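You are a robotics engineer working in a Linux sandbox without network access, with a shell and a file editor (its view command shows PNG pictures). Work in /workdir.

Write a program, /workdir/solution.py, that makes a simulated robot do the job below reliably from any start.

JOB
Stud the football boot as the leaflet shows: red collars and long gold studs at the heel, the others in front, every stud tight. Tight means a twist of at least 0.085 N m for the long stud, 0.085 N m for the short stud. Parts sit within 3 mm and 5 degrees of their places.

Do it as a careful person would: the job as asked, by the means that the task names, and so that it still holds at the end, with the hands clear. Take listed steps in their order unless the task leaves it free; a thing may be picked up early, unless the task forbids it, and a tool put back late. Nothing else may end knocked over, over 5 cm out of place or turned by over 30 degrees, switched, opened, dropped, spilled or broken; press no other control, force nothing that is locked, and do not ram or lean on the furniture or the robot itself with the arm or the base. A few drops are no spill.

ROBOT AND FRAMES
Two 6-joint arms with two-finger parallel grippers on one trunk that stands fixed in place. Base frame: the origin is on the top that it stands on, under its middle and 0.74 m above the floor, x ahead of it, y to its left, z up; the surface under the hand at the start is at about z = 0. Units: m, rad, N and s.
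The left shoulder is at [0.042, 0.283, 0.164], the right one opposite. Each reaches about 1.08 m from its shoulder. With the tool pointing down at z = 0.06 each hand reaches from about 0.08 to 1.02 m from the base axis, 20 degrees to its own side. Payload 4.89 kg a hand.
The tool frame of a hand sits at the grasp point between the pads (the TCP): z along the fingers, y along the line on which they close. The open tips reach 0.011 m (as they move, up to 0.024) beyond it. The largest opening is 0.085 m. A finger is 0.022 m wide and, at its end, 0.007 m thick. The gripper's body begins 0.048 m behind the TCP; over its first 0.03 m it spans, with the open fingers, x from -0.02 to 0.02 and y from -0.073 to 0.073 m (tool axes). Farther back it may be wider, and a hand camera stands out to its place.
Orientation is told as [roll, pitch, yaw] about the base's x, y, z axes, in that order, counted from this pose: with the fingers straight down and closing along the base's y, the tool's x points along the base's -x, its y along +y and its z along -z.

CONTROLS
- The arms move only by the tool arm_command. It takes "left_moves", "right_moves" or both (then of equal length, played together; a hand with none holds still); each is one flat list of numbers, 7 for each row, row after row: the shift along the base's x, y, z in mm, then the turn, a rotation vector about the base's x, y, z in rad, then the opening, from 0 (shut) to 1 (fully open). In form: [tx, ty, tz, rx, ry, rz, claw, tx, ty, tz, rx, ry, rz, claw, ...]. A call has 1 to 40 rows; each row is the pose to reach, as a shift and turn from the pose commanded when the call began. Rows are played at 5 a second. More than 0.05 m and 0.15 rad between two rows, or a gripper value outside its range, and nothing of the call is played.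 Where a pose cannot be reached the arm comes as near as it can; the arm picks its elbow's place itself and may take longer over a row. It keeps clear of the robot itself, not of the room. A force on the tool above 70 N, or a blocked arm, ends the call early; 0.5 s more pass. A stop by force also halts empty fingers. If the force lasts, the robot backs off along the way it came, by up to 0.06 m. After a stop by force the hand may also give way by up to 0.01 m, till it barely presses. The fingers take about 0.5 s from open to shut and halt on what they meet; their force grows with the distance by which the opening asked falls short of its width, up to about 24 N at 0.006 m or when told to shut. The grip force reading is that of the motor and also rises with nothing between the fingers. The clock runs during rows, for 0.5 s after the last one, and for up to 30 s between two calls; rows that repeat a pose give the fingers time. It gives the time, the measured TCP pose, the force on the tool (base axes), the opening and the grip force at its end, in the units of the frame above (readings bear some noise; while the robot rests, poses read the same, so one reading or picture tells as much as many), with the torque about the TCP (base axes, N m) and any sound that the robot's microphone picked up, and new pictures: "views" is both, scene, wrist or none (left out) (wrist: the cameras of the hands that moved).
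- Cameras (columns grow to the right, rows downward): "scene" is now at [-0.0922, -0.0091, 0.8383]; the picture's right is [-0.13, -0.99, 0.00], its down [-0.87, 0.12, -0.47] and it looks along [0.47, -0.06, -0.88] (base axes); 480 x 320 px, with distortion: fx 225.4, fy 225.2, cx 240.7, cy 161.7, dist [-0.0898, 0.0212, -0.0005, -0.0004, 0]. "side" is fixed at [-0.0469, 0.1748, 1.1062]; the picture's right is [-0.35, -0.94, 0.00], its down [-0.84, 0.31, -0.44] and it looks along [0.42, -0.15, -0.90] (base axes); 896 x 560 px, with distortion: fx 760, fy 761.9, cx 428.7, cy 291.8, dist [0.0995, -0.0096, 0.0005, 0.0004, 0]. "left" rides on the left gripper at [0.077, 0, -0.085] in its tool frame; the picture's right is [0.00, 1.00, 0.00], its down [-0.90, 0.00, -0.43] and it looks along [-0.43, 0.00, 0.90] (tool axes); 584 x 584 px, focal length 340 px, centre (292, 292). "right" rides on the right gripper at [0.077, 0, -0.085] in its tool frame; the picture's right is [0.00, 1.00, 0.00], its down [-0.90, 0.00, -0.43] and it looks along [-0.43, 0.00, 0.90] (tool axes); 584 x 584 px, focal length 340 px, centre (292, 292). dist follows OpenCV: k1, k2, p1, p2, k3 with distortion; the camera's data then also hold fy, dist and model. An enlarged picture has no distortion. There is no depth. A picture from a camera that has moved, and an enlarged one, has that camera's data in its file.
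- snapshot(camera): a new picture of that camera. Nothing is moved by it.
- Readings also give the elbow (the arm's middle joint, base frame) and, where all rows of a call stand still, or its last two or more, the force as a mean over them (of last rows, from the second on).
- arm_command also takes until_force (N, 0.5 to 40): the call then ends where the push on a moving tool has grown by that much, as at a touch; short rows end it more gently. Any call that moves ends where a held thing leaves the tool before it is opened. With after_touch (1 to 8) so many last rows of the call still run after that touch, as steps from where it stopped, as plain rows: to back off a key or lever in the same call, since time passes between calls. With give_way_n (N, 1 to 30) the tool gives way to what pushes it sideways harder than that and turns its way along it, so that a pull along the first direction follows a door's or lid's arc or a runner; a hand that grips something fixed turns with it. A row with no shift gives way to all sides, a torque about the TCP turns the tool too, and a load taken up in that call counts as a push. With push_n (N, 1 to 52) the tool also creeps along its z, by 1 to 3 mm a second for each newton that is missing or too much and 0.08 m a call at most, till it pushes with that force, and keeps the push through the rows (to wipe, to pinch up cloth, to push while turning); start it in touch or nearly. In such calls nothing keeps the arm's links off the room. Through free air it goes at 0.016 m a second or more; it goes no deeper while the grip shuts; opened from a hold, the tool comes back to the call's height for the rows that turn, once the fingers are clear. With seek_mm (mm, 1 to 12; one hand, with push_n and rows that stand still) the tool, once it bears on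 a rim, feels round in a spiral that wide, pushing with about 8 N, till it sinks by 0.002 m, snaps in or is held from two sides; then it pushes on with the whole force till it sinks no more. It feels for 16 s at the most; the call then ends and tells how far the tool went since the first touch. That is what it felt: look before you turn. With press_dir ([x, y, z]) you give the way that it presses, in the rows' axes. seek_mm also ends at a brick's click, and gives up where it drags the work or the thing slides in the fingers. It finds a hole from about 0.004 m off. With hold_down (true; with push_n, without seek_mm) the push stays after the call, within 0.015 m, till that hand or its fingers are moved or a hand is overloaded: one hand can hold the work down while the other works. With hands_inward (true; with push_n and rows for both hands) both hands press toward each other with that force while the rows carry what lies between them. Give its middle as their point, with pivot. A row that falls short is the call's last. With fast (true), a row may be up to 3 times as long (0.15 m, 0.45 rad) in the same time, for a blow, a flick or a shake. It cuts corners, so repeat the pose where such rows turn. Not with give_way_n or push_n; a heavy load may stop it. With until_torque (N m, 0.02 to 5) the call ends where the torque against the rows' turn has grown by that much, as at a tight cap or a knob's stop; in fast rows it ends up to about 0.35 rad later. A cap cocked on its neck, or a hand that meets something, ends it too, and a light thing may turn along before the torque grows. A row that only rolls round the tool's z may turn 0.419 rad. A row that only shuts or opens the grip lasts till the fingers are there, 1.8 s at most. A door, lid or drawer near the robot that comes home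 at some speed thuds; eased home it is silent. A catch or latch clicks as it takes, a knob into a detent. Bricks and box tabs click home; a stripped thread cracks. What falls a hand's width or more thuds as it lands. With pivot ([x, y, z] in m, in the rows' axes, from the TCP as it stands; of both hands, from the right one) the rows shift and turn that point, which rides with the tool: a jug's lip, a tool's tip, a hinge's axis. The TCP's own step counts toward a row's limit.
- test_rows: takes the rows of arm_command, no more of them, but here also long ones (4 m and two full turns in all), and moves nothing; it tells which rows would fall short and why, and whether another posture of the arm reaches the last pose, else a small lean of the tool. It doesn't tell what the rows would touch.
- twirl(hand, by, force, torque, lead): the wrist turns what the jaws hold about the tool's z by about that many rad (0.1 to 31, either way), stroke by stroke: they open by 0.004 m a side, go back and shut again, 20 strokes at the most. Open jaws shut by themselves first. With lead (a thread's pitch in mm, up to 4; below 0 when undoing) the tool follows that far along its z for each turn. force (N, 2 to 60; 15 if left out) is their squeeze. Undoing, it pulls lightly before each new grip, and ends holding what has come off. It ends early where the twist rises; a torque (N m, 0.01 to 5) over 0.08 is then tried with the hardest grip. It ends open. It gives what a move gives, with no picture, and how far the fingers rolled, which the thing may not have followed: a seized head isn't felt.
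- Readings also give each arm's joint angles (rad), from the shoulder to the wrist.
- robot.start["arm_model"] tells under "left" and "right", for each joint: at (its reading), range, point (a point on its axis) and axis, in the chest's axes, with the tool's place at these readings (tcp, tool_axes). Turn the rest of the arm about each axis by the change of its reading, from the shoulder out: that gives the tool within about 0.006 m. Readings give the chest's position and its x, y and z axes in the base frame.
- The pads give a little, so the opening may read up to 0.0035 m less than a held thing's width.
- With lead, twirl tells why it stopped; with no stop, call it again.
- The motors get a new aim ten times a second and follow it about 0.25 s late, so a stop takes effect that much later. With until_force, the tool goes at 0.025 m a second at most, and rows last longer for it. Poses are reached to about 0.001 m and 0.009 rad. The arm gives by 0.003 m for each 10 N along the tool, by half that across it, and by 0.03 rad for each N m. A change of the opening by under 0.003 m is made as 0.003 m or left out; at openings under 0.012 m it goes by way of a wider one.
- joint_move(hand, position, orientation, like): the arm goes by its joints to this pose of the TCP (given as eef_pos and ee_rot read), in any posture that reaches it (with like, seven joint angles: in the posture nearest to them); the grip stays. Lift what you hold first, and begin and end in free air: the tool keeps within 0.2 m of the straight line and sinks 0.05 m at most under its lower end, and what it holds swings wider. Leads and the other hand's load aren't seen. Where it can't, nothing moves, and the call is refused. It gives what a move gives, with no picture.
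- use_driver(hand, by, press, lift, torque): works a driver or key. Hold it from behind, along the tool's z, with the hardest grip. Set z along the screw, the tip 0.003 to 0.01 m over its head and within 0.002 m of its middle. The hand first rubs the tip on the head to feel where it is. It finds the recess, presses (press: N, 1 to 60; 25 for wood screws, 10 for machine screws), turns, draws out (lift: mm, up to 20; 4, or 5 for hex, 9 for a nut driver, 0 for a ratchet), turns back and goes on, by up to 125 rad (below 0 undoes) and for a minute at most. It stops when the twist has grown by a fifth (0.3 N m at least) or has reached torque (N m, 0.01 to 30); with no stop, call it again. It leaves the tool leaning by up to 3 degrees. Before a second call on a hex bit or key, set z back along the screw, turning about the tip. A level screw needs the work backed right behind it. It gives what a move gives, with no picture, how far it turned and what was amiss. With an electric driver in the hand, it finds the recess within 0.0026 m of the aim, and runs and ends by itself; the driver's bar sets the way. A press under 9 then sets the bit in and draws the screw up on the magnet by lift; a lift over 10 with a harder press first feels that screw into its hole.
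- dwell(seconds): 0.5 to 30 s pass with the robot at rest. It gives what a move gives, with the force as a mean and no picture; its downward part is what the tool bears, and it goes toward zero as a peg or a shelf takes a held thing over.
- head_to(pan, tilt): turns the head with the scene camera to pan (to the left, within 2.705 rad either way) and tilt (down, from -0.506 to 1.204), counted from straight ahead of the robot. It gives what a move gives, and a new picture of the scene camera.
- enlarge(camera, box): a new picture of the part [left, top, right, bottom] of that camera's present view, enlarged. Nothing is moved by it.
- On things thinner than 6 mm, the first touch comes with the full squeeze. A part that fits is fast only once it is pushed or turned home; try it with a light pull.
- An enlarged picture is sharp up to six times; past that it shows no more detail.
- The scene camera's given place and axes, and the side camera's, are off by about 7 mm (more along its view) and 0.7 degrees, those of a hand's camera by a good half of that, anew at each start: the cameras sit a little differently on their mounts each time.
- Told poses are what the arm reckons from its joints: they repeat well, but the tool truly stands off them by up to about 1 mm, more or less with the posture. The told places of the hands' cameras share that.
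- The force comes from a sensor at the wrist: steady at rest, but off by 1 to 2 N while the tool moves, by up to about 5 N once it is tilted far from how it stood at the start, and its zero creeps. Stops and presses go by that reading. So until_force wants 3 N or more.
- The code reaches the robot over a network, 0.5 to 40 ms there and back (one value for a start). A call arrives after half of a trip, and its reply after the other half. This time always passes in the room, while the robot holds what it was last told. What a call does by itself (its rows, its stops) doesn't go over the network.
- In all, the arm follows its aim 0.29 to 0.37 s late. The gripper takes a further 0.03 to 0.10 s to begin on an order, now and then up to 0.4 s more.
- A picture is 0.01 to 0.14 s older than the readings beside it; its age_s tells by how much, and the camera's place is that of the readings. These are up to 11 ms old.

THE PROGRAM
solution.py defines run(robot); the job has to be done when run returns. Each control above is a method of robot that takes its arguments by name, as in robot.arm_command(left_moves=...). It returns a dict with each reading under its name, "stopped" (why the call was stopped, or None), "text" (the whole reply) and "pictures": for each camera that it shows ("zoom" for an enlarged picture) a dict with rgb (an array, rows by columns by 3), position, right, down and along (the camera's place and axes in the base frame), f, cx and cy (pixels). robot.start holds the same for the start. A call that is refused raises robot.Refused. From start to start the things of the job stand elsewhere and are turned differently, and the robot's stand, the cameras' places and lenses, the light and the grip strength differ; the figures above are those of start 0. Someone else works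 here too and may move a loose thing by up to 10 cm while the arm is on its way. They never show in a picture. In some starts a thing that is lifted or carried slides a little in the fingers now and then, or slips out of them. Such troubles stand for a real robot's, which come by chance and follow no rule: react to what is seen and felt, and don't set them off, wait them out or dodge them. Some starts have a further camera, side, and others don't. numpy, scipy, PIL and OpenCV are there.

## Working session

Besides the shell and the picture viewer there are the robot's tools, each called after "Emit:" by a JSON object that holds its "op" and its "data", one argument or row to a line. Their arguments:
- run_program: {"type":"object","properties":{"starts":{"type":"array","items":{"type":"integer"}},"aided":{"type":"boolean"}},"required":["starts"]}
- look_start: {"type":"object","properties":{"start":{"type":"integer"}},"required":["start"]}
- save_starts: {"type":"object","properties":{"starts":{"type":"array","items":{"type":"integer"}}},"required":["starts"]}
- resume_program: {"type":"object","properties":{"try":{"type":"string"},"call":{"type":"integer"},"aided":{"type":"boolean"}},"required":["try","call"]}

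Start 0 reads:
t: 0.0
left_eef_pos: [0.5141, 0.2265, 0.3864]
left_ee_rot: [0.0, -0.001, 0.001]
left_force: [0.0, 0.0, 0.0]
left_torque: [0.0, 0.0, 0.0]
left_width: 0.0851
left_finger_force: 0.1
left_joint angles: [0.127, -0.037, 0.0, 1.506, 1.471, 1.571, 0.129]
left_elbow: [0.044, 0.4151, 0.5891]
right_eef_pos: [0.5195, -0.2136, 0.3611]
right_ee_rot: [0.0, -0.002, 0.0]
right_force: [0.0, 0.0, 0.0]
right_torque: [0.0, 0.0, 0.0]
right_width: 0.0851
right_finger_force: 0.0
right_joint angles: [0.154, -0.016, 0.0, 1.552, 1.538, 1.571, 0.154]
right_elbow: [0.0519, -0.414, 0.5889]
chest position: [0.0, -0.0001, 0.1642]
chest axes: [[1.0, 0.0, 0.0], [0.0, 1.0, 0.0], [0.0, 0.0, 1.0]]
head pan, tilt: [-0.134, 1.079]
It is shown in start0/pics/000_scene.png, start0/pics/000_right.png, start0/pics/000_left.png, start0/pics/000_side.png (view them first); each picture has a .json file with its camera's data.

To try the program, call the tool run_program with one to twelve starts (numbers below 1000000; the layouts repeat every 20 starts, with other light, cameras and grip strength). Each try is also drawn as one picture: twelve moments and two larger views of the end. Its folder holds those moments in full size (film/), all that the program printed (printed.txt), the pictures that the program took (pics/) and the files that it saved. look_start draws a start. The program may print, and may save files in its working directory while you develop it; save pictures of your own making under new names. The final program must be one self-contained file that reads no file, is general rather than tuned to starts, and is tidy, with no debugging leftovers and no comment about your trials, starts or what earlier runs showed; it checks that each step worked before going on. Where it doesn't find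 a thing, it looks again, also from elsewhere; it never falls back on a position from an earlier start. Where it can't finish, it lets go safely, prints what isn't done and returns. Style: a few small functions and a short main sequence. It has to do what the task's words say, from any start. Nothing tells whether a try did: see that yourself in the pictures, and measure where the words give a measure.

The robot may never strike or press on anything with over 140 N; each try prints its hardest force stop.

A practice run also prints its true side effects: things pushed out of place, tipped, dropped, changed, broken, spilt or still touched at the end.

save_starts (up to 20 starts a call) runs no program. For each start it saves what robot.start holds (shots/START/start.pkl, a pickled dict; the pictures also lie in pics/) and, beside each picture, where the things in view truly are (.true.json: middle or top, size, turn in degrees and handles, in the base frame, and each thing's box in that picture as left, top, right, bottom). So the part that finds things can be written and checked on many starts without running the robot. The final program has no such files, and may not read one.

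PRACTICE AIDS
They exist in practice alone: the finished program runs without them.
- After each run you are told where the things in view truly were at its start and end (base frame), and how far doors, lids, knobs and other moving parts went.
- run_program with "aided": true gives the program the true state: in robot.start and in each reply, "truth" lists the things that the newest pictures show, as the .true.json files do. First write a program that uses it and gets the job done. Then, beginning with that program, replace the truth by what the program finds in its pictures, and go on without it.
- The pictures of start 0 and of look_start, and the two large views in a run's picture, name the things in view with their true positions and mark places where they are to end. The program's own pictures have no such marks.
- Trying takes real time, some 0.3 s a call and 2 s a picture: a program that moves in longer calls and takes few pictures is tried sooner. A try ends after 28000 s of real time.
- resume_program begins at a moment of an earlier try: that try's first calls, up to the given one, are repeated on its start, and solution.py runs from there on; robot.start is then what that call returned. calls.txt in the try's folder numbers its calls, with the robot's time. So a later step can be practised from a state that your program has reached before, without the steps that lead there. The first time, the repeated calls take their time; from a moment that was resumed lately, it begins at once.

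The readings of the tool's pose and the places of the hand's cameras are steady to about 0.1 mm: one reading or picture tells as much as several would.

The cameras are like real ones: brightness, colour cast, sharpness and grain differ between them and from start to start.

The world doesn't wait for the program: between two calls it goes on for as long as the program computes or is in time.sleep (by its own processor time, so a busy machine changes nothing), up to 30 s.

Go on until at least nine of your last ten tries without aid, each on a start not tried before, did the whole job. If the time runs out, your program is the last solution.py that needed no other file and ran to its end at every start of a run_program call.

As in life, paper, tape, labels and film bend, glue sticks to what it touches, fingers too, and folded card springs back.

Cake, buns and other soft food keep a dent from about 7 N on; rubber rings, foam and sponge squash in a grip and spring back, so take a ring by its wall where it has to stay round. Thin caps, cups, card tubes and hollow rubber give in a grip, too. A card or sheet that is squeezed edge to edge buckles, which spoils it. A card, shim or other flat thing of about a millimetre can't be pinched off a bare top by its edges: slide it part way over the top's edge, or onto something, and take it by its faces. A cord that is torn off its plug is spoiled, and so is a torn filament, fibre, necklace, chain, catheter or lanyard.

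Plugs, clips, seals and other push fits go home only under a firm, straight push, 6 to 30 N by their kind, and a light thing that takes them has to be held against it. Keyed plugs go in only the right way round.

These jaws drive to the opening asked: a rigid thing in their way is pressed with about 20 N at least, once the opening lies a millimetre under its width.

```bash
cd /workdir; ls -laR . | head -50; cat start0/pics/*.json; nproc; python3 -c "import cv2, scipy, numpy; print(cv2.__version__, scipy.__version__, numpy.__version__)"
```

```text
.:
total 16
drwxr-xr-x  4 agent agent 4096 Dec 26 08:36 .
drwxr-xr-x 22 root  root  4096 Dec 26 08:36 ..
drwxr-xr-x  2 agent agent 4096 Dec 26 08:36 pics
drwxr-xr-x  3 agent agent 4096 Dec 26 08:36 start0

./pics:
total 8
drwxr-xr-x 2 agent agent 4096 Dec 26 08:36 .
drwxr-xr-x 4 agent agent 4096 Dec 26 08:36 ..

./start0:
total 12
drwxr-xr-x 3 agent agent 4096 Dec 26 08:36 .
drwxr-xr-x 4 agent agent 4096 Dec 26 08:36 ..
drwxr-xr-x 2 agent agent 4096 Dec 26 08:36 pics

./start0/pics:
total 1780
drwxr-xr-x 2 agent agent   4096 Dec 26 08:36 .
drwxr-xr-x 3 agent agent   4096 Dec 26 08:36 ..
-rw-r--r-- 1 agent agent    195 Jan  1  1970 000_left.json
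-rw-r--r-- 1 agent agent 417516 Jan  1  1970 000_left.png
-rw-r--r-- 1 agent agent    195 Jan  1  1970 000_right.json
-rw-r--r-- 1 agent agent 413791 Jan  1  1970 000_right.png
-rw-r--r-- 1 agent agent    280 Jan  1  1970 000_scene.json
-rw-r--r-- 1 agent agent 231277 Jan  1  1970 000_scene.png
-rw-r--r-- 1 agent agent    278 Jan  1  1970 000_side.json
-rw-r--r-- 1 agent agent 726846 Jan  1  1970 000_side.png
{"position": [0.4368, 0.2275, 0.4708], "right": [-0.0008, 1.0, 0.0002], "down": [0.9016, 0.0007, 0.4328], "along": [0.4328, 0.0006, -0.9016], "f": 339.5, "cx": 292.0, "cy": 292.0, "age_s": 0.094}{"position": [0.4429, -0.2141, 0.4455], "right": [0.0008, 1.0, 0.0006], "down": [0.9016, -0.001, 0.4325], "along": [0.4325, 0.0002, -0.9016], "f": 339.5, "cx": 292.0, "cy": 292.0, "age_s": 0.118}{"position": [-0.0922, -0.0091, 0.8383], "right": [-0.1337, -0.991, 0.0], "down": [-0.8736, 0.1178, -0.4721], "along": [0.4679, -0.0631, -0.8815], "f": 225.4, "cx": 240.7, "cy": 161.7, "fy": 225.2, "dist": [-0.0898, 0.0212, -0.0005, -0.0004, 0], "model": "radial", "age_s": 0.098}{"position": [-0.0469, 0.1748, 1.1062], "right": [-0.3475, -0.9377, 0.0], "down": [-0.8402, 0.3114, -0.4439], "along": [0.4163, -0.1542, -0.8961], "f": 760.0, "cx": 428.7, "cy": 291.8, "fy": 761.9, "dist": [0.0995, -0.0096, 0.0005, 0.0004, 0], "model": "radial", "age_s": 0.098}2
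4.12.0 1.16.1 2.3.5
```

View /workdir/start0/pics/000_scene.png

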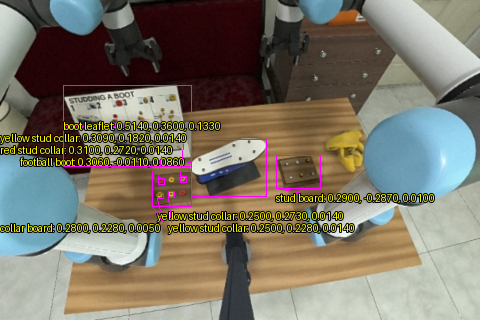

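View /workdir/start0/pics/000_side.png

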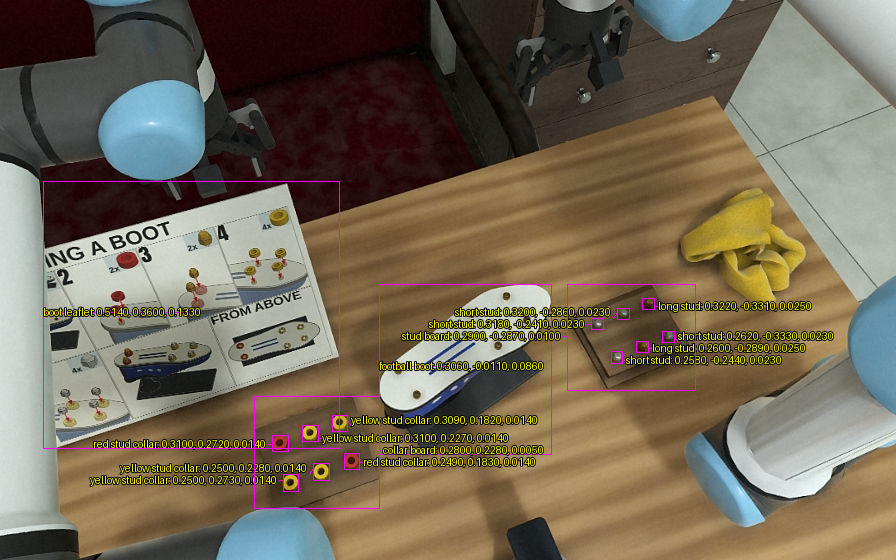

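View /workdir/start0/pics/000_left.png

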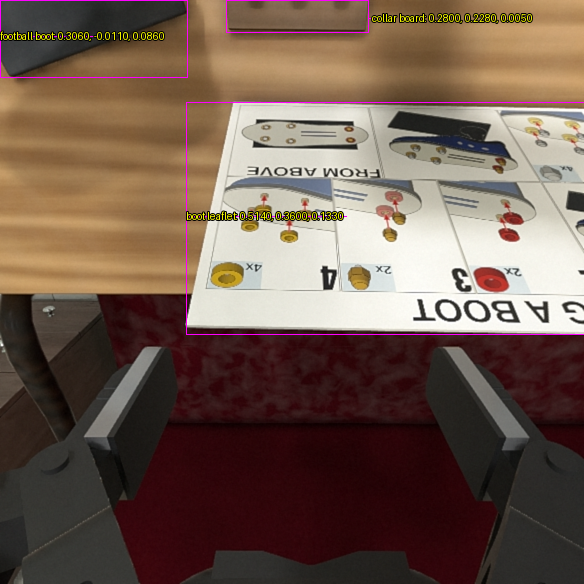

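View /workdir/start0/pics/000_right.png

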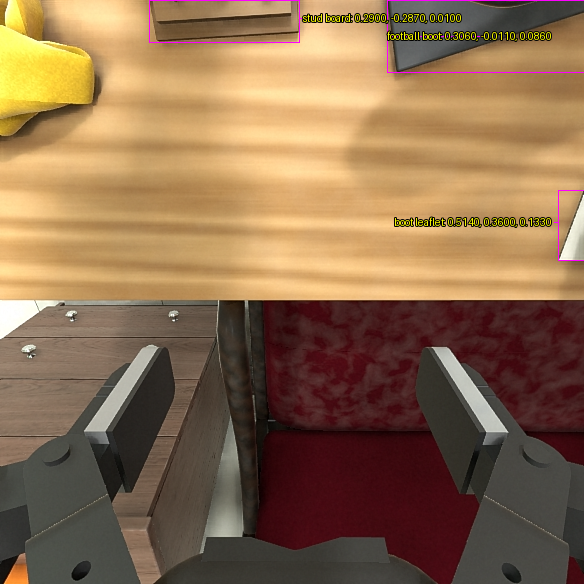

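Emit:
{"op": "save_starts", "data": {
  "starts": [0,1,2,3,4,5,6,7,8,9,10,11,12,13,14,15,16,17,18,19]
}}

```text
shots/0: start.pkl, pics/000_scene.true.json, pics/000_right.true.json, pics/000_left.true.json, pics/000_side.true.json
shots/1: start.pkl, pics/000_scene.true.json, pics/000_right.true.json, pics/000_left.true.json, pics/000_side.true.json
shots/2: start.pkl, pics/000_scene.true.json, pics/000_right.true.json, pics/000_left.true.json, pics/000_side.true.json
shots/3: start.pkl, pics/000_scene.true.json, pics/000_right.true.json, pics/000_left.true.json, pics/000_side.true.json
shots/4: start.pkl, pics/000_scene.true.json, pics/000_right.true.json, pics/000_left.true.json, pics/000_side.true.json
shots/5: start.pkl, pics/000_scene.true.json, pics/000_right.true.json, pics/000_left.true.json, pics/000_side.true.json
shots/6: start.pkl, pics/000_scene.true.json, pics/000_right.true.json, pics/000_left.true.json, pics/000_side.true.json
shots/7: start.pkl, pics/000_scene.true.json, pics/000_right.true.json, pics/000_left.true.json, pics/000_side.true.json
shots/8: start.pkl, pics/000_scene.true.json, pics/000_right.true.json, pics/000_left.true.json, pics/000_side.true.json
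shots/9: start.pkl, pics/000_scene.true.json, pics/000_right.true.json, pics/000_left.true.json, pics/000_side.true.json
shots/10: start.pkl, pics/000_scene.true.json, pics/000_right.true.json, pics/000_left.true.json, pics/000_side.true.json
shots/11: start.pkl, pics/000_scene.true.json, pics/000_right.true.json, pics/000_left.true.json, pics/000_side.true.json
shots/12: start.pkl, pics/000_scene.true.json, pics/000_right.true.json, pics/000_left.true.json, pics/000_side.true.json
shots/13: start.pkl, pics/000_scene.true.json, pics/000_right.true.json, pics/000_left.true.json, pics/000_side.true.json
shots/14: start.pkl, pics/000_scene.true.json, pics/000_right.true.json, pics/000_left.true.json, pics/000_side.true.json
shots/15: start.pkl, pics/000_scene.true.json, pics/000_right.true.json, pics/000_left.true.json, pics/000_side.true.json
shots/16: start.pkl, pics/000_scene.true.json, pics/000_right.true.json, pics/000_left.true.json, pics/000_side.true.json
shots/17: start.pkl, pics/000_scene.true.json, pics/000_right.true.json, pics/000_left.true.json, pics/000_side.true.json
shots/18: start.pkl, pics/000_scene.true.json, pics/000_right.true.json, pics/000_left.true.json, pics/000_side.true.json
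shots/19: start.pkl, pics/000_scene.true.json, pics/000_right.true.json, pics/000_left.true.json, pics/000_side.true.json
```

```bash
cd /workdir; ls shots/0 shots/0/pics; cat shots/0/pics/000_side.true.json; echo; cat shots/0/pics/000_scene.true.json; echo; python3 -c "
import pickle
s=pickle.load(open('shots/0/start.pkl','rb'))
for k,v in s.items():
    if k=='pictures':
        for c,p in v.items(): print(c,{a:(b if a!='rgb' else b.shape) for a,b in p.items()})
    else: print(k,repr(v))
"
```

```text
shots/0:
pics
start.pkl

shots/0/pics:
000_left.json
000_left.png
000_left.true.json
000_right.json
000_right.png
000_right.true.json
000_scene.json
000_scene.png
000_scene.true.json
000_side.json
000_side.png
000_side.true.json
{"time_s": 0.0, "things": [{"name": "football boot", "centre": [0.306, -0.011, 0.086], "size": [0.275, 0.11, 0.171], "yaw": -74.0, "tilt": 0, "foot_top_z": [0.0, 0.171], "box": [379, 284, 551, 454]}, {"name": "red stud collar", "centre": [0.31, 0.272, 0.014], "size": [0.021, 0.02, 0.009], "yaw": -91.0, "tilt": 0, "foot_top_z": [0.009, 0.018], "box": [272, 435, 288, 451]}, {"name": "red stud collar", "centre": [0.249, 0.183, 0.014], "size": [0.021, 0.02, 0.009], "yaw": -91.0, "tilt": 0, "foot_top_z": [0.009, 0.018], "box": [344, 453, 359, 469]}, {"name": "yellow stud collar", "centre": [0.25, 0.273, 0.014], "size": [0.021, 0.02, 0.009], "yaw": -91.0, "tilt": 0, "foot_top_z": [0.009, 0.018], "box": [283, 474, 298, 491]}, {"name": "yellow stud collar", "centre": [0.25, 0.228, 0.014], "size": [0.021, 0.02, 0.009], "yaw": -91.0, "tilt": 0, "foot_top_z": [0.009, 0.018], "box": [313, 463, 329, 480]}, {"name": "yellow stud collar", "centre": [0.31, 0.227, 0.014], "size": [0.021, 0.02, 0.009], "yaw": -91.0, "tilt": 0, "foot_top_z": [0.009, 0.018], "box":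 [302, 425, 318, 441]}, {"name": "yellow stud collar", "centre": [0.309, 0.182, 0.014], "size": [0.021, 0.02, 0.009], "yaw": -91.0, "tilt": 0, "foot_top_z": [0.009, 0.018], "box": [332, 415, 347, 431]}, {"name": "long stud", "centre": [0.26, -0.289, 0.025], "size": [0.014, 0.016, 0.025], "yaw": -87.0, "tilt": 0, "foot_top_z": [0.012, 0.037], "box": [636, 341, 648, 352]}, {"name": "long stud", "centre": [0.322, -0.331, 0.025], "size": [0.014, 0.016, 0.025], "yaw": -87.0, "tilt": 0, "foot_top_z": [0.012, 0.037], "box": [642, 298, 654, 309]}, {"name": "short stud", "centre": [0.258, -0.244, 0.023], "size": [0.014, 0.016, 0.021], "yaw": -87.0, "tilt": 0, "foot_top_z": [0.012, 0.033], "box": [611, 351, 622, 363]}, {"name": "short stud", "centre": [0.318, -0.241, 0.023], "size": [0.014, 0.016, 0.021], "yaw": -87.0, "tilt": 0, "foot_top_z": [0.012, 0.033], "box": [591, 318, 603, 329]}, {"name": "short stud", "centre": [0.32, -0.286, 0.023], "size": [0.014, 0.016, 0.021], "yaw": -87.0, "tilt": 0, "foot_top_z": [0.012, 0.033], "box": [617, 308, 629, 319]}, {"name": "short stud", "centre": [0.262, -0.333, 0.023], "size": [0.014, 0.016, 0.021], "yaw": -87.0, "tilt": 0, "foot_top_z": [0.012, 0.033], "box": [662, 331, 674, 342]}, {"name": "boot leaflet", "centre": [0.514, 0.36, 0.133], "size": [0.42, 0.193, 0.265], "yaw": -91.0, "tilt": 0, "foot_top_z": [0.0, 0.265], "box": [43, 181, 339, 448]}, {"name": "stud board", "centre": [0.29, -0.287, 0.01], "size": [0.15, 0.13, 0.02], "yaw": -87.0, "tilt": 0, "foot_top_z": [0.0, 0.02], "box": [567, 284, 695, 390]}, {"name": "collar board", "centre": [0.28, 0.228, 0.005], "size": [0.15, 0.13, 0.009], "yaw": -91.0, "tilt": 0, "foot_top_z": [0.0, 0.009], "box": [254, 396, 379, 508]}]}
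{"time_s": 0.0, "things": [{"name": "football boot", "centre": [0.306, -0.011, 0.086], "size": [0.275, 0.11, 0.171], "yaw": -74.0, "tilt": 0, "foot_top_z": [0.0, 0.171], "box": [191, 139, 266, 196]}, {"name": "red stud collar", "centre": [0.31, 0.272, 0.014], "size": [0.021, 0.02, 0.009], "yaw": -91.0, "tilt": 0, "foot_top_z": [0.009, 0.018], "box": [158, 178, 164, 184]}, {"name": "red stud collar", "centre": [0.249, 0.183, 0.014], "size": [0.021, 0.02, 0.009], "yaw": -91.0, "tilt": 0, "foot_top_z": [0.009, 0.018]}, {"name": "yellow stud collar", "centre": [0.25, 0.273, 0.014], "size": [0.021, 0.02, 0.009], "yaw": -91.0, "tilt": 0, "foot_top_z": [0.009, 0.018], "box": [157, 193, 163, 198]}, {"name": "yellow stud collar", "centre": [0.25, 0.228, 0.014], "size": [0.021, 0.02, 0.009], "yaw": -91.0, "tilt": 0, "foot_top_z": [0.009, 0.018], "box": [168, 191, 174, 197]}, {"name": "yellow stud collar", "centre": [0.31, 0.227, 0.014], "size": [0.021, 0.02, 0.009], "yaw": -91.0, "tilt": 0, "foot_top_z": [0.009, 0.018]}, {"name": "yellow stud collar", "centre": [0.309, 0.182, 0.014], "size": [0.021, 0.02, 0.009], "yaw": -91.0, "tilt": 0, "foot_top_z": [0.009, 0.018], "box": [180, 176, 186, 182]}, {"name": "long stud", "centre": [0.26, -0.289, 0.025], "size": [0.014, 0.016, 0.025], "yaw": -87.0, "tilt": 0, "foot_top_z": [0.012, 0.037]}, {"name": "long stud", "centre": [0.322, -0.331, 0.025], "size": [0.014, 0.016, 0.025], "yaw": -87.0, "tilt": 0, "foot_top_z": [0.012, 0.037]}, {"name": "short stud", "centre": [0.258, -0.244, 0.023], "size": [0.014, 0.016, 0.021], "yaw": -87.0, "tilt": 0, "foot_top_z": [0.012, 0.033]}, {"name": "short stud", "centre": [0.318, -0.241, 0.023], "size": [0.014, 0.016, 0.021], "yaw": -87.0, "tilt": 0, "foot_top_z": [0.012, 0.033]}, {"name": "short stud",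 "centre": [0.32, -0.286, 0.023], "size": [0.014, 0.016, 0.021], "yaw": -87.0, "tilt": 0, "foot_top_z": [0.012, 0.033]}, {"name": "short stud", "centre": [0.262, -0.333, 0.023], "size": [0.014, 0.016, 0.021], "yaw": -87.0, "tilt": 0, "foot_top_z": [0.012, 0.033]}, {"name": "boot leaflet", "centre": [0.514, 0.36, 0.133], "size": [0.42, 0.193, 0.265], "yaw": -91.0, "tilt": 0, "foot_top_z": [0.0, 0.265], "box": [63, 85, 191, 166]}, {"name": "stud board", "centre": [0.29, -0.287, 0.01], "size": [0.15, 0.13, 0.02], "yaw": -87.0, "tilt": 0, "foot_top_z": [0.0, 0.02], "box": [276, 155, 320, 188]}, {"name": "collar board", "centre": [0.28, 0.228, 0.005], "size": [0.15, 0.13, 0.009], "yaw": -91.0, "tilt": 0, "foot_top_z": [0.0, 0.009], "box": [152, 171, 191, 206]}]}
stopped None
text 't: 0.0\nleft_eef_pos: [0.5141, 0.2265, 0.3864]\nleft_ee_rot: [0.0, -0.001, 0.001]\nleft_force: [0.0, 0.0, 0.0]\nleft_torque: [0.0, 0.0, 0.0]\nleft_width: 0.0851\nleft_finger_force: 0.1\nleft_joint angles: [0.127, -0.037, 0.0, 1.506, 1.471, 1.571, 0.129]\nleft_elbow: [0.044, 0.4151, 0.5891]\nright_eef_pos: [0.5195, -0.2136, 0.3611]\nright_ee_rot: [0.0, -0.002, 0.0]\nright_force: [0.0, 0.0, 0.0]\nright_torque: [0.0, 0.0, 0.0]\nright_width: 0.0851\nright_finger_force: 0.0\nright_joint angles: [0.154, -0.016, 0.0, 1.552, 1.538, 1.571, 0.154]\nright_elbow: [0.0519, -0.414, 0.5889]\nchest position: [0.0, -0.0001, 0.1642]\nchest axes: [[1.0, 0.0, 0.0], [0.0, 1.0, 0.0], [0.0, 0.0, 1.0]]\nhead pan, tilt: [-0.134, 1.079]'
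t 0.0
left_eef_pos [0.5141, 0.2265, 0.3864]
left_ee_rot [0.0, -0.001, 0.001]
left_force [0.0, 0.0, 0.0]
left_torque [0.0, 0.0, 0.0]
left_width 0.0851
left_finger_force 0.1
left_joint angles [0.127, -0.037, 0.0, 1.506, 1.471, 1.571, 0.129]
left_elbow [0.044, 0.4151, 0.5891]
right_eef_pos [0.5195, -0.2136, 0.3611]
right_ee_rot [0.0, -0.002, 0.0]
right_force [0.0, 0.0, 0.0]
right_torque [0.0, 0.0, 0.0]
right_width 0.0851
right_finger_force 0.0
right_joint angles [0.154, -0.016, 0.0, 1.552, 1.538, 1.571, 0.154]
right_elbow [0.0519, -0.414, 0.5889]
chest position [0.0, -0.0001, 0.1642]
chest axes [[1.0, 0.0, 0.0], [0.0, 1.0, 0.0], [0.0, 0.0, 1.0]]
head pan, tilt [-0.134, 1.079]
scene {'position': array([-0.0922, -0.0091,  0.8383]), 'right': array([-0.1337, -0.991 ,  0.    ]), 'down': array([-0.8736,  0.1178, -0.4721]), 'along': array([ 0.4679, -0.0631, -0.8815]), 'f': 225.4, 'cx': 240.7, 'cy': 161.7, 'fy': 225.2, 'dist': array([-0.0898,  0.0212, -0.0005, -0.0004,  0.    ]), 'model': 'radial', 'age_s': 0.098, 'rgb': (320, 480, 3)}
right {'position': array([ 0.4429, -0.2141,  0.4455]), 'right': array([8.e-04, 1.e+00, 6.e-04]), 'down': array([ 0.9016, -0.001 ,  0.4325]), 'along': array([ 4.325e-01,  2.000e-04, -9.016e-01]), 'f': 339.5, 'cx': 292.0, 'cy': 292.0, 'age_s': 0.118, 'rgb': (584, 584, 3)}
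left {'position': array([0.4368, 0.2275, 0.4708]), 'right': array([-8.e-04,  1.e+00,  2.e-04]), 'down': array([9.016e-01, 7.000e-04, 4.328e-01]), 'along': array([ 4.328e-01,  6.000e-04, -9.016e-01]), 'f': 339.5, 'cx': 292.0, 'cy': 292.0, 'age_s': 0.094, 'rgb': (584, 584, 3)}
side {'position': array([-0.0469,  0.1748,  1.1062]), 'right': array([-0.3475, -0.9377,  0.    ]), 'down': array([-0.8402,  0.3114, -0.4439]), 'along': array([ 0.4163, -0.1542, -0.8961]), 'f': 760.0, 'cx': 428.7, 'cy': 291.8, 'fy': 761.9, 'dist': array([ 0.0995, -0.0096,  0.0005,  0.0004,  0.    ]), 'model': 'radial', 'age_s': 0.098, 'rgb': (560, 896, 3)}
arm_model {'left': {'at': [0.12811, -0.03648, 0.0, 1.50604, 1.47201, 1.57115, 0.12968], 'range': [[-2.96706, 2.96706], [-1.65806, 1.95477], [0.0, 0.0], [0.03491, 2.86234], [-1.15192, 4.76475], [-2.96706, 2.96706], [-3.05433, 3.05433]], 'point': [[0.06, 0.42, 0.0], [0.0424, 0.2831, 0.0], [0.0424, 0.2831, 0.0], [0.0437, 0.415, 0.4248], [0.4305, 0.3652, 0.4644], [0.4143, 0.2393, 0.4644], [0.5137, 0.2265, 0.3647]], 'axis': [[0.0, 0.0, -1.0], [0.1277, 0.9918, 0.0], [0.0, 0.0, 0.0], [0.1277, 0.9918, 0.0], [-0.1277, -0.9918, 0.0], [0.9918, -0.1277, 0.0026], [-0.0026, -0.0001, 1.0]], 'slides': [False, False, False, False, False, False, False], 'tcp': [0.5141, 0.2265, 0.2226], 'tool_axes': [[-1.0, -0.0016, -0.0026], [-0.0016, 1.0, 0.0001], [0.0026, 0.0001, -1.0]]}, 'right': {'at': [0.15289, -0.01606, 0.0, 1.55142, 1.53798, 1.5708, 0.15289], 'range': [[-2.96706, 2.96706], [-1.65806, 1.95477], [0.0, 0.0], [0.03491, 2.86234], [-1.15192, 4.76475], [-2.96706, 2.96706], [-3.05433, 3.05433]], 'point': [[0.06, -0.42, 0.0], [0.039, -0.2836, 0.0], [0.039, -0.2836, 0.0], [0.0522, -0.4141, 0.425], [0.4394, -0.3545, 0.4389], [0.42, -0.2289, 0.4389], [0.5191, -0.2137, 0.3391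]], 'axis': [[0.0, 0.0, 1.0], [-0.1523, 0.9883, 0.0], [0.0, 0.0, 0.0], [-0.1523, 0.9883, 0.0], [0.1523, -0.9883, 0.0], [-0.9883, -0.1523, -0.0025], [0.0025, 0.0005, -1.0]], 'slides': [False, False, False, False, False, False, False], 'tcp': [0.5195, -0.2136, 0.1971], 'tool_axes': [[-1.0, 0.0001, -0.0025], [0.0001, 1.0, 0.0005], [0.0025, 0.0005, -1.0]]}}
```

```bash
cd /workdir; mkdir -p work; cat > work/ov.py <<'E'
import pickle, json, numpy as np, glob, cv2
for s in range(20):
    st=pickle.load(open(f'shots/{s}/start.pkl','rb'))
    th={}
    for f in glob.glob(f'shots/{s}/pics/*.true.json'):
        for t in json.load(open(f))['things']:
            th[(t['name'],tuple(t['centre']))]=t
    print('==',s,list(st['pictures']),st['left_eef_pos'],st['right_eef_pos'],st['chest position'],st['head pan, tilt'], st['pictures']['scene']['position'])
    for k,t in sorted(th.items()):
        if 'collar' in t['name'] and 'board' not in t['name'] or t['name'].endswith('stud'): continue
        print('   ',t['name'],t['centre'],t['size'],t['yaw'])
    from collections import Counter
    print('   ',dict(Counter((t['name'],tuple(t['size']),tuple(t['foot_top_z'])) for t in th.values() if 'stud' in t['name'] and 'board' not in t['name'])))
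ims=[cv2.resize(cv2.imread(f'shots/{s}/pics/000_scene.png'),(480,320)) for s in range(20)]
for k in range(2):
    im=ims[k*10:k*10+10]+[np.zeros_like(ims[0])]*2
    cv2.imwrite(f'work/scenes{k}.png',np.vstack([np.hstack(im[i*3:i*3+3]) for i in range(4)]))
E
python3 work/ov.py
```

```text
== 0 ['scene', 'right', 'left', 'side'] [0.5141, 0.2265, 0.3864] [0.5195, -0.2136, 0.3611] [0.0, -0.0001, 0.1642] [-0.134, 1.079] [-0.0922 -0.0091  0.8383]
    boot leaflet [0.514, 0.36, 0.133] [0.42, 0.193, 0.265] -91.0
    collar board [0.28, 0.228, 0.005] [0.15, 0.13, 0.009] -91.0
    football boot [0.306, -0.011, 0.086] [0.275, 0.11, 0.171] -74.0
    stud board [0.29, -0.287, 0.01] [0.15, 0.13, 0.02] -87.0
    {('red stud collar', (0.021, 0.02, 0.009), (0.009, 0.018)): 2, ('yellow stud collar', (0.021, 0.02, 0.009), (0.009, 0.018)): 4, ('long stud', (0.014, 0.016, 0.025), (0.012, 0.037)): 2, ('short stud', (0.014, 0.016, 0.021), (0.012, 0.033)): 4}
== 1 ['scene', 'right', 'left', 'side'] [0.5741, 0.4408, 0.3423] [0.5515, -0.1033, 0.3245] [-0.0, -0.0, 0.1641] [0.272, 1.065] [-0.093   0.0187  0.8393]
    boot leaflet [0.57, 0.38, 0.133] [0.42, 0.193, 0.265] -91.0
    collar board [0.335, 0.33, 0.005] [0.15, 0.13, 0.009] -90.0
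    football boot [0.352, 0.093, 0.086] [0.275, 0.11, 0.171] -82.0
    stud board [0.339, -0.191, 0.01] [0.15, 0.13, 0.02] -88.0
    {('red stud collar', (0.021, 0.02, 0.009), (0.009, 0.018)): 2, ('yellow stud collar', (0.021, 0.02, 0.009), (0.009, 0.018)): 4, ('long stud', (0.014, 0.016, 0.025), (0.012, 0.037)): 2, ('short stud', (0.014, 0.016, 0.021), (0.012, 0.033)): 4}
== 2 ['scene', 'right', 'left', 'side'] [0.6358, 0.3914, 0.325] [0.4578, -0.126, 0.4026] [0.0, 0.0001, 0.164] [0.019, 1.103] [-0.0934  0.0012  0.8366]
    boot leaflet [0.494, 0.334, 0.133] [0.42, 0.193, 0.265] -97.0
    football boot [0.284, 0.022, 0.086] [0.275, 0.11, 0.171] -98.0
    stud board [0.278, -0.238, 0.01] [0.15, 0.13, 0.02] -91.0
    {('red stud collar', (0.021, 0.02, 0.009), (0.009, 0.018)): 2, ('yellow stud collar', (0.021, 0.02, 0.009), (0.009, 0.018)): 4, ('long stud', (0.014, 0.016, 0.025), (0.012, 0.037)): 2, ('short stud', (0.014, 0.016, 0.021), (0.012, 0.033)): 4}
== 3 ['scene', 'right', 'left', 'side'] [0.5781, 0.2914, 0.3864] [0.5152, -0.2221, 0.4228] [-0.0001, 0.0, 0.1641] [0.232, 1.103] [-0.0952  0.0153  0.8366]
    boot leaflet [0.488, 0.351, 0.133] [0.42, 0.193, 0.265] -88.0
    football boot [0.287, 0.008, 0.086] [0.275, 0.11, 0.171] 157.0
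    {('red stud collar', (0.021, 0.02, 0.009), (0.009, 0.018)): 2, ('yellow stud collar', (0.021, 0.02, 0.009), (0.009, 0.018)): 4, ('long stud', (0.014, 0.016, 0.025), (0.012, 0.037)): 2, ('short stud', (0.014, 0.016, 0.021), (0.012, 0.033)): 4}
== 4 ['scene', 'right', 'left', 'side'] [0.1521, 0.7844, 0.3938] [0.383, 0.0627, 0.3602] [0.0001, -0.0001, 0.1639] [0.129, 1.108] [-0.0943  0.0084  0.8364]
    football boot [0.275, 0.132, 0.086] [0.275, 0.11, 0.171] -74.0
    stud board [0.287, -0.116, 0.01] [0.15, 0.13, 0.02] -97.0
    {('red stud collar', (0.021, 0.02, 0.009), (0.009, 0.018)): 2, ('yellow stud collar', (0.021, 0.02, 0.009), (0.009, 0.018)): 4, ('long stud', (0.014, 0.016, 0.025), (0.012, 0.037)): 2, ('short stud', (0.014, 0.016, 0.021), (0.012, 0.033)): 4}
== 5 ['scene', 'right', 'left', 'side'] [0.4903, 0.2746, 0.4] [0.5487, -0.1169, 0.3482] [0.0, 0.0001, 0.164] [0.038, 1.086] [-0.0921  0.0027  0.8378]
    boot leaflet [0.464, 0.374, 0.133] [0.42, 0.193, 0.265] -90.0
    football boot [0.208, 0.033, 0.086] [0.275, 0.11, 0.171] -128.0
    {('red stud collar', (0.021, 0.02, 0.009), (0.009, 0.018)): 2, ('yellow stud collar', (0.021, 0.02, 0.009), (0.009, 0.018)): 4, ('long stud', (0.014, 0.016, 0.025), (0.012, 0.037)): 2, ('short stud', (0.014, 0.016, 0.021), (0.012, 0.033)): 4}
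== 6 ['scene', 'right', 'left', 'side'] [0.4958, 0.2635, 0.329] [0.4497, -0.1513, 0.4146] [0.0002, 0.0, 0.1641] [0.18, 1.108] [-0.0942  0.0119  0.8352]
    boot leaflet [0.516, 0.339, 0.133] [0.42, 0.193, 0.265] -87.0
    collar board [0.279, 0.285, 0.005] [0.15, 0.13, 0.009] -92.0
    football boot [0.301, -0.006, 0.086] [0.275, 0.11, 0.171] -87.0
    stud board [0.28, -0.242, 0.01] [0.15, 0.13, 0.02] -84.0
    {('red stud collar', (0.021, 0.02, 0.009), (0.009, 0.018)): 2, ('yellow stud collar', (0.021, 0.02, 0.009), (0.009, 0.018)): 4, ('long stud', (0.014, 0.016, 0.025), (0.012, 0.037)): 2, ('short stud', (0.014, 0.016, 0.021), (0.012, 0.033)): 4}
== 7 ['scene', 'right', 'left', 'side'] [0.6165, 0.4266, 0.34] [0.4665, -0.0881, 0.4022] [-0.0001, 0.0, 0.164] [0.342, 0.932] [-0.0859  0.0264  0.8491]
    boot leaflet [0.568, 0.398, 0.133] [0.42, 0.193, 0.265] -92.0
    football boot [0.357, 0.09, 0.086] [0.275, 0.11, 0.171] -1.0
    stud board [0.326, -0.219, 0.01] [0.15, 0.13, 0.02] -90.0
    {('red stud collar', (0.021, 0.02, 0.009), (0.009, 0.018)): 2, ('yellow stud collar', (0.021, 0.02, 0.009), (0.009, 0.018)): 4, ('long stud', (0.014, 0.016, 0.025), (0.012, 0.037)): 2, ('short stud', (0.014, 0.016, 0.021), (0.012, 0.033)): 4}
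== 8 ['scene', 'right', 'left', 'side'] [0.5598, 0.2091, 0.3305] [0.4427, -0.1719, 0.4308] [-0.0001, -0.0001, 0.1639] [-0.063, 1.079] [-0.0918 -0.0043  0.8382]
    boot leaflet [0.571, 0.339, 0.133] [0.42, 0.193, 0.265] -90.0
    collar board [0.332, 0.221, 0.005] [0.15, 0.13, 0.009] -91.0
    football boot [0.308, 0.009, 0.086] [0.275, 0.11, 0.171] 167.0
    stud board [0.335, -0.269, 0.01] [0.15, 0.13, 0.02] -90.0
    {('red stud collar', (0.021, 0.02, 0.009), (0.009, 0.018)): 2, ('yellow stud collar', (0.021, 0.02, 0.009), (0.009, 0.018)): 4, ('long stud', (0.014, 0.016, 0.025), (0.012, 0.037)): 2, ('short stud', (0.014, 0.016, 0.021), (0.012, 0.033)): 4}
== 9 ['scene', 'right', 'left', 'side'] [0.4576, 0.1258, 0.383] [0.5152, -0.2223, 0.3697] [-0.0, 0.0, 0.1639] [-0.183, 1.15] [-0.0981 -0.0114  0.8336]
    boot leaflet [0.448, 0.345, 0.133] [0.42, 0.193, 0.265] -91.0
    football boot [0.237, -0.024, 0.086] [0.275, 0.11, 0.171] -95.0
    {('red stud collar', (0.021, 0.02, 0.009), (0.009, 0.018)): 2, ('yellow stud collar', (0.021, 0.02, 0.009), (0.009, 0.018)): 4, ('long stud', (0.014, 0.016, 0.025), (0.012, 0.037)): 2, ('short stud', (0.014, 0.016, 0.021), (0.012, 0.033)): 4}
== 10 ['scene', 'right', 'left', 'side'] [0.519, 0.2126, 0.3373] [0.5509, -0.333, 0.4159] [0.0, -0.0, 0.1639] [0.005, 1.145] [-9.670e-02  2.000e-04  8.339e-01]
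    boot leaflet [0.471, 0.344, 0.133] [0.42, 0.193, 0.265] -81.0
    collar board [0.237, 0.232, 0.005] [0.15, 0.13, 0.009] -95.0
    football boot [0.235, -0.026, 0.086] [0.275, 0.11, 0.171] 33.0
    {('red stud collar', (0.021, 0.02, 0.009), (0.009, 0.018)): 2, ('yellow stud collar', (0.021, 0.02, 0.009), (0.009, 0.018)): 4, ('long stud', (0.014, 0.016, 0.025), (0.012, 0.037)): 2, ('short stud', (0.014, 0.016, 0.021), (0.012, 0.033)): 4}
== 11 ['scene', 'right', 'left', 'side'] [0.5088, 0.237, 0.4213] [0.6212, -0.3319, 0.3581] [0.0, 0.0001, 0.1641] [-0.162, 1.136] [-0.0969 -0.0104  0.8344]
    boot leaflet [0.45, 0.352, 0.133] [0.42, 0.193, 0.265] -86.0
    football boot [0.263, 0.03, 0.086] [0.275, 0.11, 0.171] 6.0
    {('red stud collar', (0.021, 0.02, 0.009), (0.009, 0.018)): 2, ('yellow stud collar', (0.021, 0.02, 0.009), (0.009, 0.018)): 4, ('long stud', (0.014, 0.016, 0.025), (0.012, 0.037)): 2, ('short stud', (0.014, 0.016, 0.021), (0.012, 0.033)): 4}
== 12 ['scene', 'right', 'left', 'side'] [0.5129, 0.2277, 0.3838] [0.5137, -0.2252, 0.3358] [-0.0001, -0.0, 0.1642] [-0.047, 1.051] [-0.0896 -0.0033  0.8402]
    boot leaflet [0.495, 0.382, 0.133] [0.42, 0.193, 0.265] -91.0
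    football boot [0.305, 0.008, 0.086] [0.275, 0.11, 0.171] -77.0
    stud board [0.28, -0.233, 0.01] [0.15, 0.13, 0.02] -90.0Traceback (most recent call last):
  File "/workdir/work/ov.py", line 11, in <module>
    print('   ',t['name'],t['centre'],t['size'],t['yaw'])
                                      ~^^^^^^^^
KeyError: 'size'
```

```bash
cd /workdir; sed -i "s/t\['size'\],t\['yaw'\])/t.get('size'),t.get('yaw'), '' if 'size' in t else t)/; s/tuple(t\['size'\]),tuple(t\['foot_top_z'\])/tuple(t.get('size',())),tuple(t.get('foot_top_z',()))/" work/ov.py; python3 work/ov.py | sed -n '/== 12/,$p'
```

```text
== 12 ['scene', 'right', 'left', 'side'] [0.5129, 0.2277, 0.3838] [0.5137, -0.2252, 0.3358] [-0.0001, -0.0, 0.1642] [-0.047, 1.051] [-0.0896 -0.0033  0.8402]
    boot leaflet [0.495, 0.382, 0.133] [0.42, 0.193, 0.265] -91.0 
    football boot [0.305, 0.008, 0.086] [0.275, 0.11, 0.171] -77.0 
    stud board [0.28, -0.233, 0.01] [0.15, 0.13, 0.02] -90.0 
    yellow duster [0.371, -0.478, 0.022] None None {'name': 'yellow duster', 'centre': [0.371, -0.478, 0.022], 'corners': [[0.256, -0.465, 0.001], [0.323, -0.558, 0.023], [0.458, -0.559, 0.012], [0.387, -0.38, 0.013]], 'top_z': 0.065, 'own_corners': [[0.342, -0.524, 0.001], [0.256, -0.465, 0.001], [0.408, -0.506, 0.052], [0.43, -0.561, 0.001]], 'lies_open': 0.2}
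    {('red stud collar', (0.021, 0.02, 0.009), (0.009, 0.018)): 2, ('yellow stud collar', (0.021, 0.02, 0.009), (0.009, 0.018)): 4, ('long stud', (0.014, 0.016, 0.025), (0.012, 0.037)): 2, ('short stud', (0.014, 0.016, 0.021), (0.012, 0.033)): 4}
== 13 ['scene', 'right', 'left', 'side'] [0.4563, 0.1315, 0.4061] [0.5605, -0.3567, 0.3971] [0.0002, 0.0, 0.1641] [-0.148, 1.068] [-0.0915 -0.0102  0.839 ]
    boot leaflet [0.504, 0.337, 0.133] [0.42, 0.193, 0.265] -84.0 
    collar board [0.285, 0.23, 0.005] [0.15, 0.13, 0.009] -90.0 
    football boot [0.319, -0.047, 0.086] [0.275, 0.11, 0.171] 30.0 
    {('red stud collar', (0.021, 0.02, 0.009), (0.009, 0.018)): 2, ('yellow stud collar', (0.021, 0.02, 0.009), (0.009, 0.018)): 4, ('long stud', (0.014, 0.016, 0.025), (0.012, 0.037)): 2, ('short stud', (0.014, 0.016, 0.021), (0.012, 0.033)): 4}
== 14 ['scene', 'right', 'left', 'side'] [0.5371, 0.1626, 0.3703] [0.5121, -0.2285, 0.3667] [-0.0002, -0.0, 0.164] [-0.035, 1.035] [-0.0884 -0.0025  0.8414]
    boot leaflet [0.573, 0.289, 0.133] [0.42, 0.193, 0.265] -83.0 
    collar board [0.341, 0.229, 0.005] [0.15, 0.13, 0.009] -91.0 
    football boot [0.344, -0.014, 0.086] [0.275, 0.11, 0.171] -79.0 
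    stud board [0.332, -0.277, 0.01] [0.15, 0.13, 0.02] -91.0 
    {('red stud collar', (0.021, 0.02, 0.009), (0.009, 0.018)): 2, ('yellow stud collar', (0.021, 0.02, 0.009), (0.009, 0.018)): 4, ('long stud', (0.014, 0.016, 0.025), (0.012, 0.037)): 2, ('short stud', (0.014, 0.016, 0.021), (0.012, 0.033)): 4}
== 15 ['scene', 'right', 'left', 'side'] [0.4944, 0.266, 0.3787] [0.4568, -0.1305, 0.418] [-0.0001, -0.0, 0.1638] [0.002, 1.086] [-9.200e-02  1.000e-04  8.378e-01]
    boot leaflet [0.504, 0.4, 0.133] [0.42, 0.193, 0.265] -91.0 
    collar board [0.283, 0.274, 0.005] [0.15, 0.13, 0.009] -83.0 
    football boot [0.301, 0.004, 0.086] [0.275, 0.11, 0.171] -70.0 
    {('red stud collar', (0.021, 0.02, 0.009), (0.009, 0.018)): 2, ('yellow stud collar', (0.021, 0.02, 0.009), (0.009, 0.018)): 4, ('long stud', (0.014, 0.016, 0.025), (0.012, 0.037)): 2, ('short stud', (0.014, 0.016, 0.021), (0.012, 0.033)): 4}
== 16 ['scene', 'right', 'left', 'side'] [0.4956, 0.2624, 0.3537] [0.5054, -0.2438, 0.423] [0.0003, 0.0, 0.164] [0.108, 1.087] [-0.0927  0.0073  0.8376]
    boot leaflet [0.505, 0.314, 0.133] [0.42, 0.193, 0.265] -96.0 
    collar board [0.285, 0.28, 0.005] [0.15, 0.13, 0.009] -90.0 
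    football boot [0.295, -0.061, 0.086] [0.275, 0.11, 0.171] -3.0 
    {('red stud collar', (0.021, 0.02, 0.009), (0.009, 0.018)): 2, ('yellow stud collar', (0.021, 0.02, 0.009), (0.009, 0.018)): 4, ('long stud', (0.014, 0.016, 0.025), (0.012, 0.037)): 2, ('short stud', (0.014, 0.016, 0.021), (0.012, 0.033)): 4}
== 17 ['scene', 'right', 'left', 'side'] [0.5235, 0.2016, 0.3652] [0.4506, -0.1491, 0.402] [0.0002, 0.0001, 0.164] [0.052, 1.127] [-0.0953  0.0034  0.8351]
    boot leaflet [0.509, 0.336, 0.133] [0.42, 0.193, 0.265] -78.0 
    collar board [0.287, 0.28, 0.005] [0.15, 0.13, 0.009] -89.0 
    football boot [0.254, -0.02, 0.086] [0.275, 0.11, 0.171] 178.0 
    stud board [0.285, -0.217, 0.01] [0.15, 0.13, 0.02] -87.0 
    {('red stud collar', (0.021, 0.02, 0.009), (0.009, 0.018)): 2, ('yellow stud collar', (0.021, 0.02, 0.009), (0.009, 0.018)): 4, ('long stud', (0.014, 0.016, 0.025), (0.012, 0.037)): 2, ('short stud', (0.014, 0.016, 0.021), (0.012, 0.033)): 4}
== 18 ['scene', 'right', 'left', 'side'] [0.5326, 0.1758, 0.3489] [0.4764, -0.2961, 0.3749] [0.0002, 0.0001, 0.164] [-0.017, 1.11] [-0.094  -0.0011  0.8362]
    boot leaflet [0.495, 0.328, 0.133] [0.42, 0.193, 0.265] -96.0 
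    collar board [0.279, 0.237, 0.005] [0.15, 0.13, 0.009] -86.0 
    football boot [0.279, -0.034, 0.086] [0.275, 0.11, 0.171] 36.0 
    stud board [0.282, -0.261, 0.01] [0.15, 0.13, 0.02] -89.0 
    {('red stud collar', (0.021, 0.02, 0.009), (0.009, 0.018)): 2, ('yellow stud collar', (0.021, 0.02, 0.009), (0.009, 0.018)): 4, ('long stud', (0.014, 0.016, 0.025), (0.012, 0.037)): 2, ('short stud', (0.014, 0.016, 0.021), (0.012, 0.033)): 4}
== 19 ['scene', 'right', 'left', 'side'] [0.4694, 0.0717, 0.4153] [0.5254, -0.3967, 0.4211] [-0.0001, 0.0001, 0.164] [-0.284, 1.065] [-0.0933 -0.0196  0.8393]
    boot leaflet [0.441, 0.304, 0.133] [0.42, 0.193, 0.265] -88.0 
    football boot [0.248, -0.075, 0.086] [0.275, 0.11, 0.171] 107.0 
    {('red stud collar', (0.021, 0.02, 0.009), (0.009, 0.018)): 2, ('yellow stud collar', (0.021, 0.02, 0.009), (0.009, 0.018)): 4, ('long stud', (0.014, 0.016, 0.025), (0.012, 0.037)): 2, ('short stud', (0.014, 0.016, 0.021), (0.012, 0.033)): 4}
```

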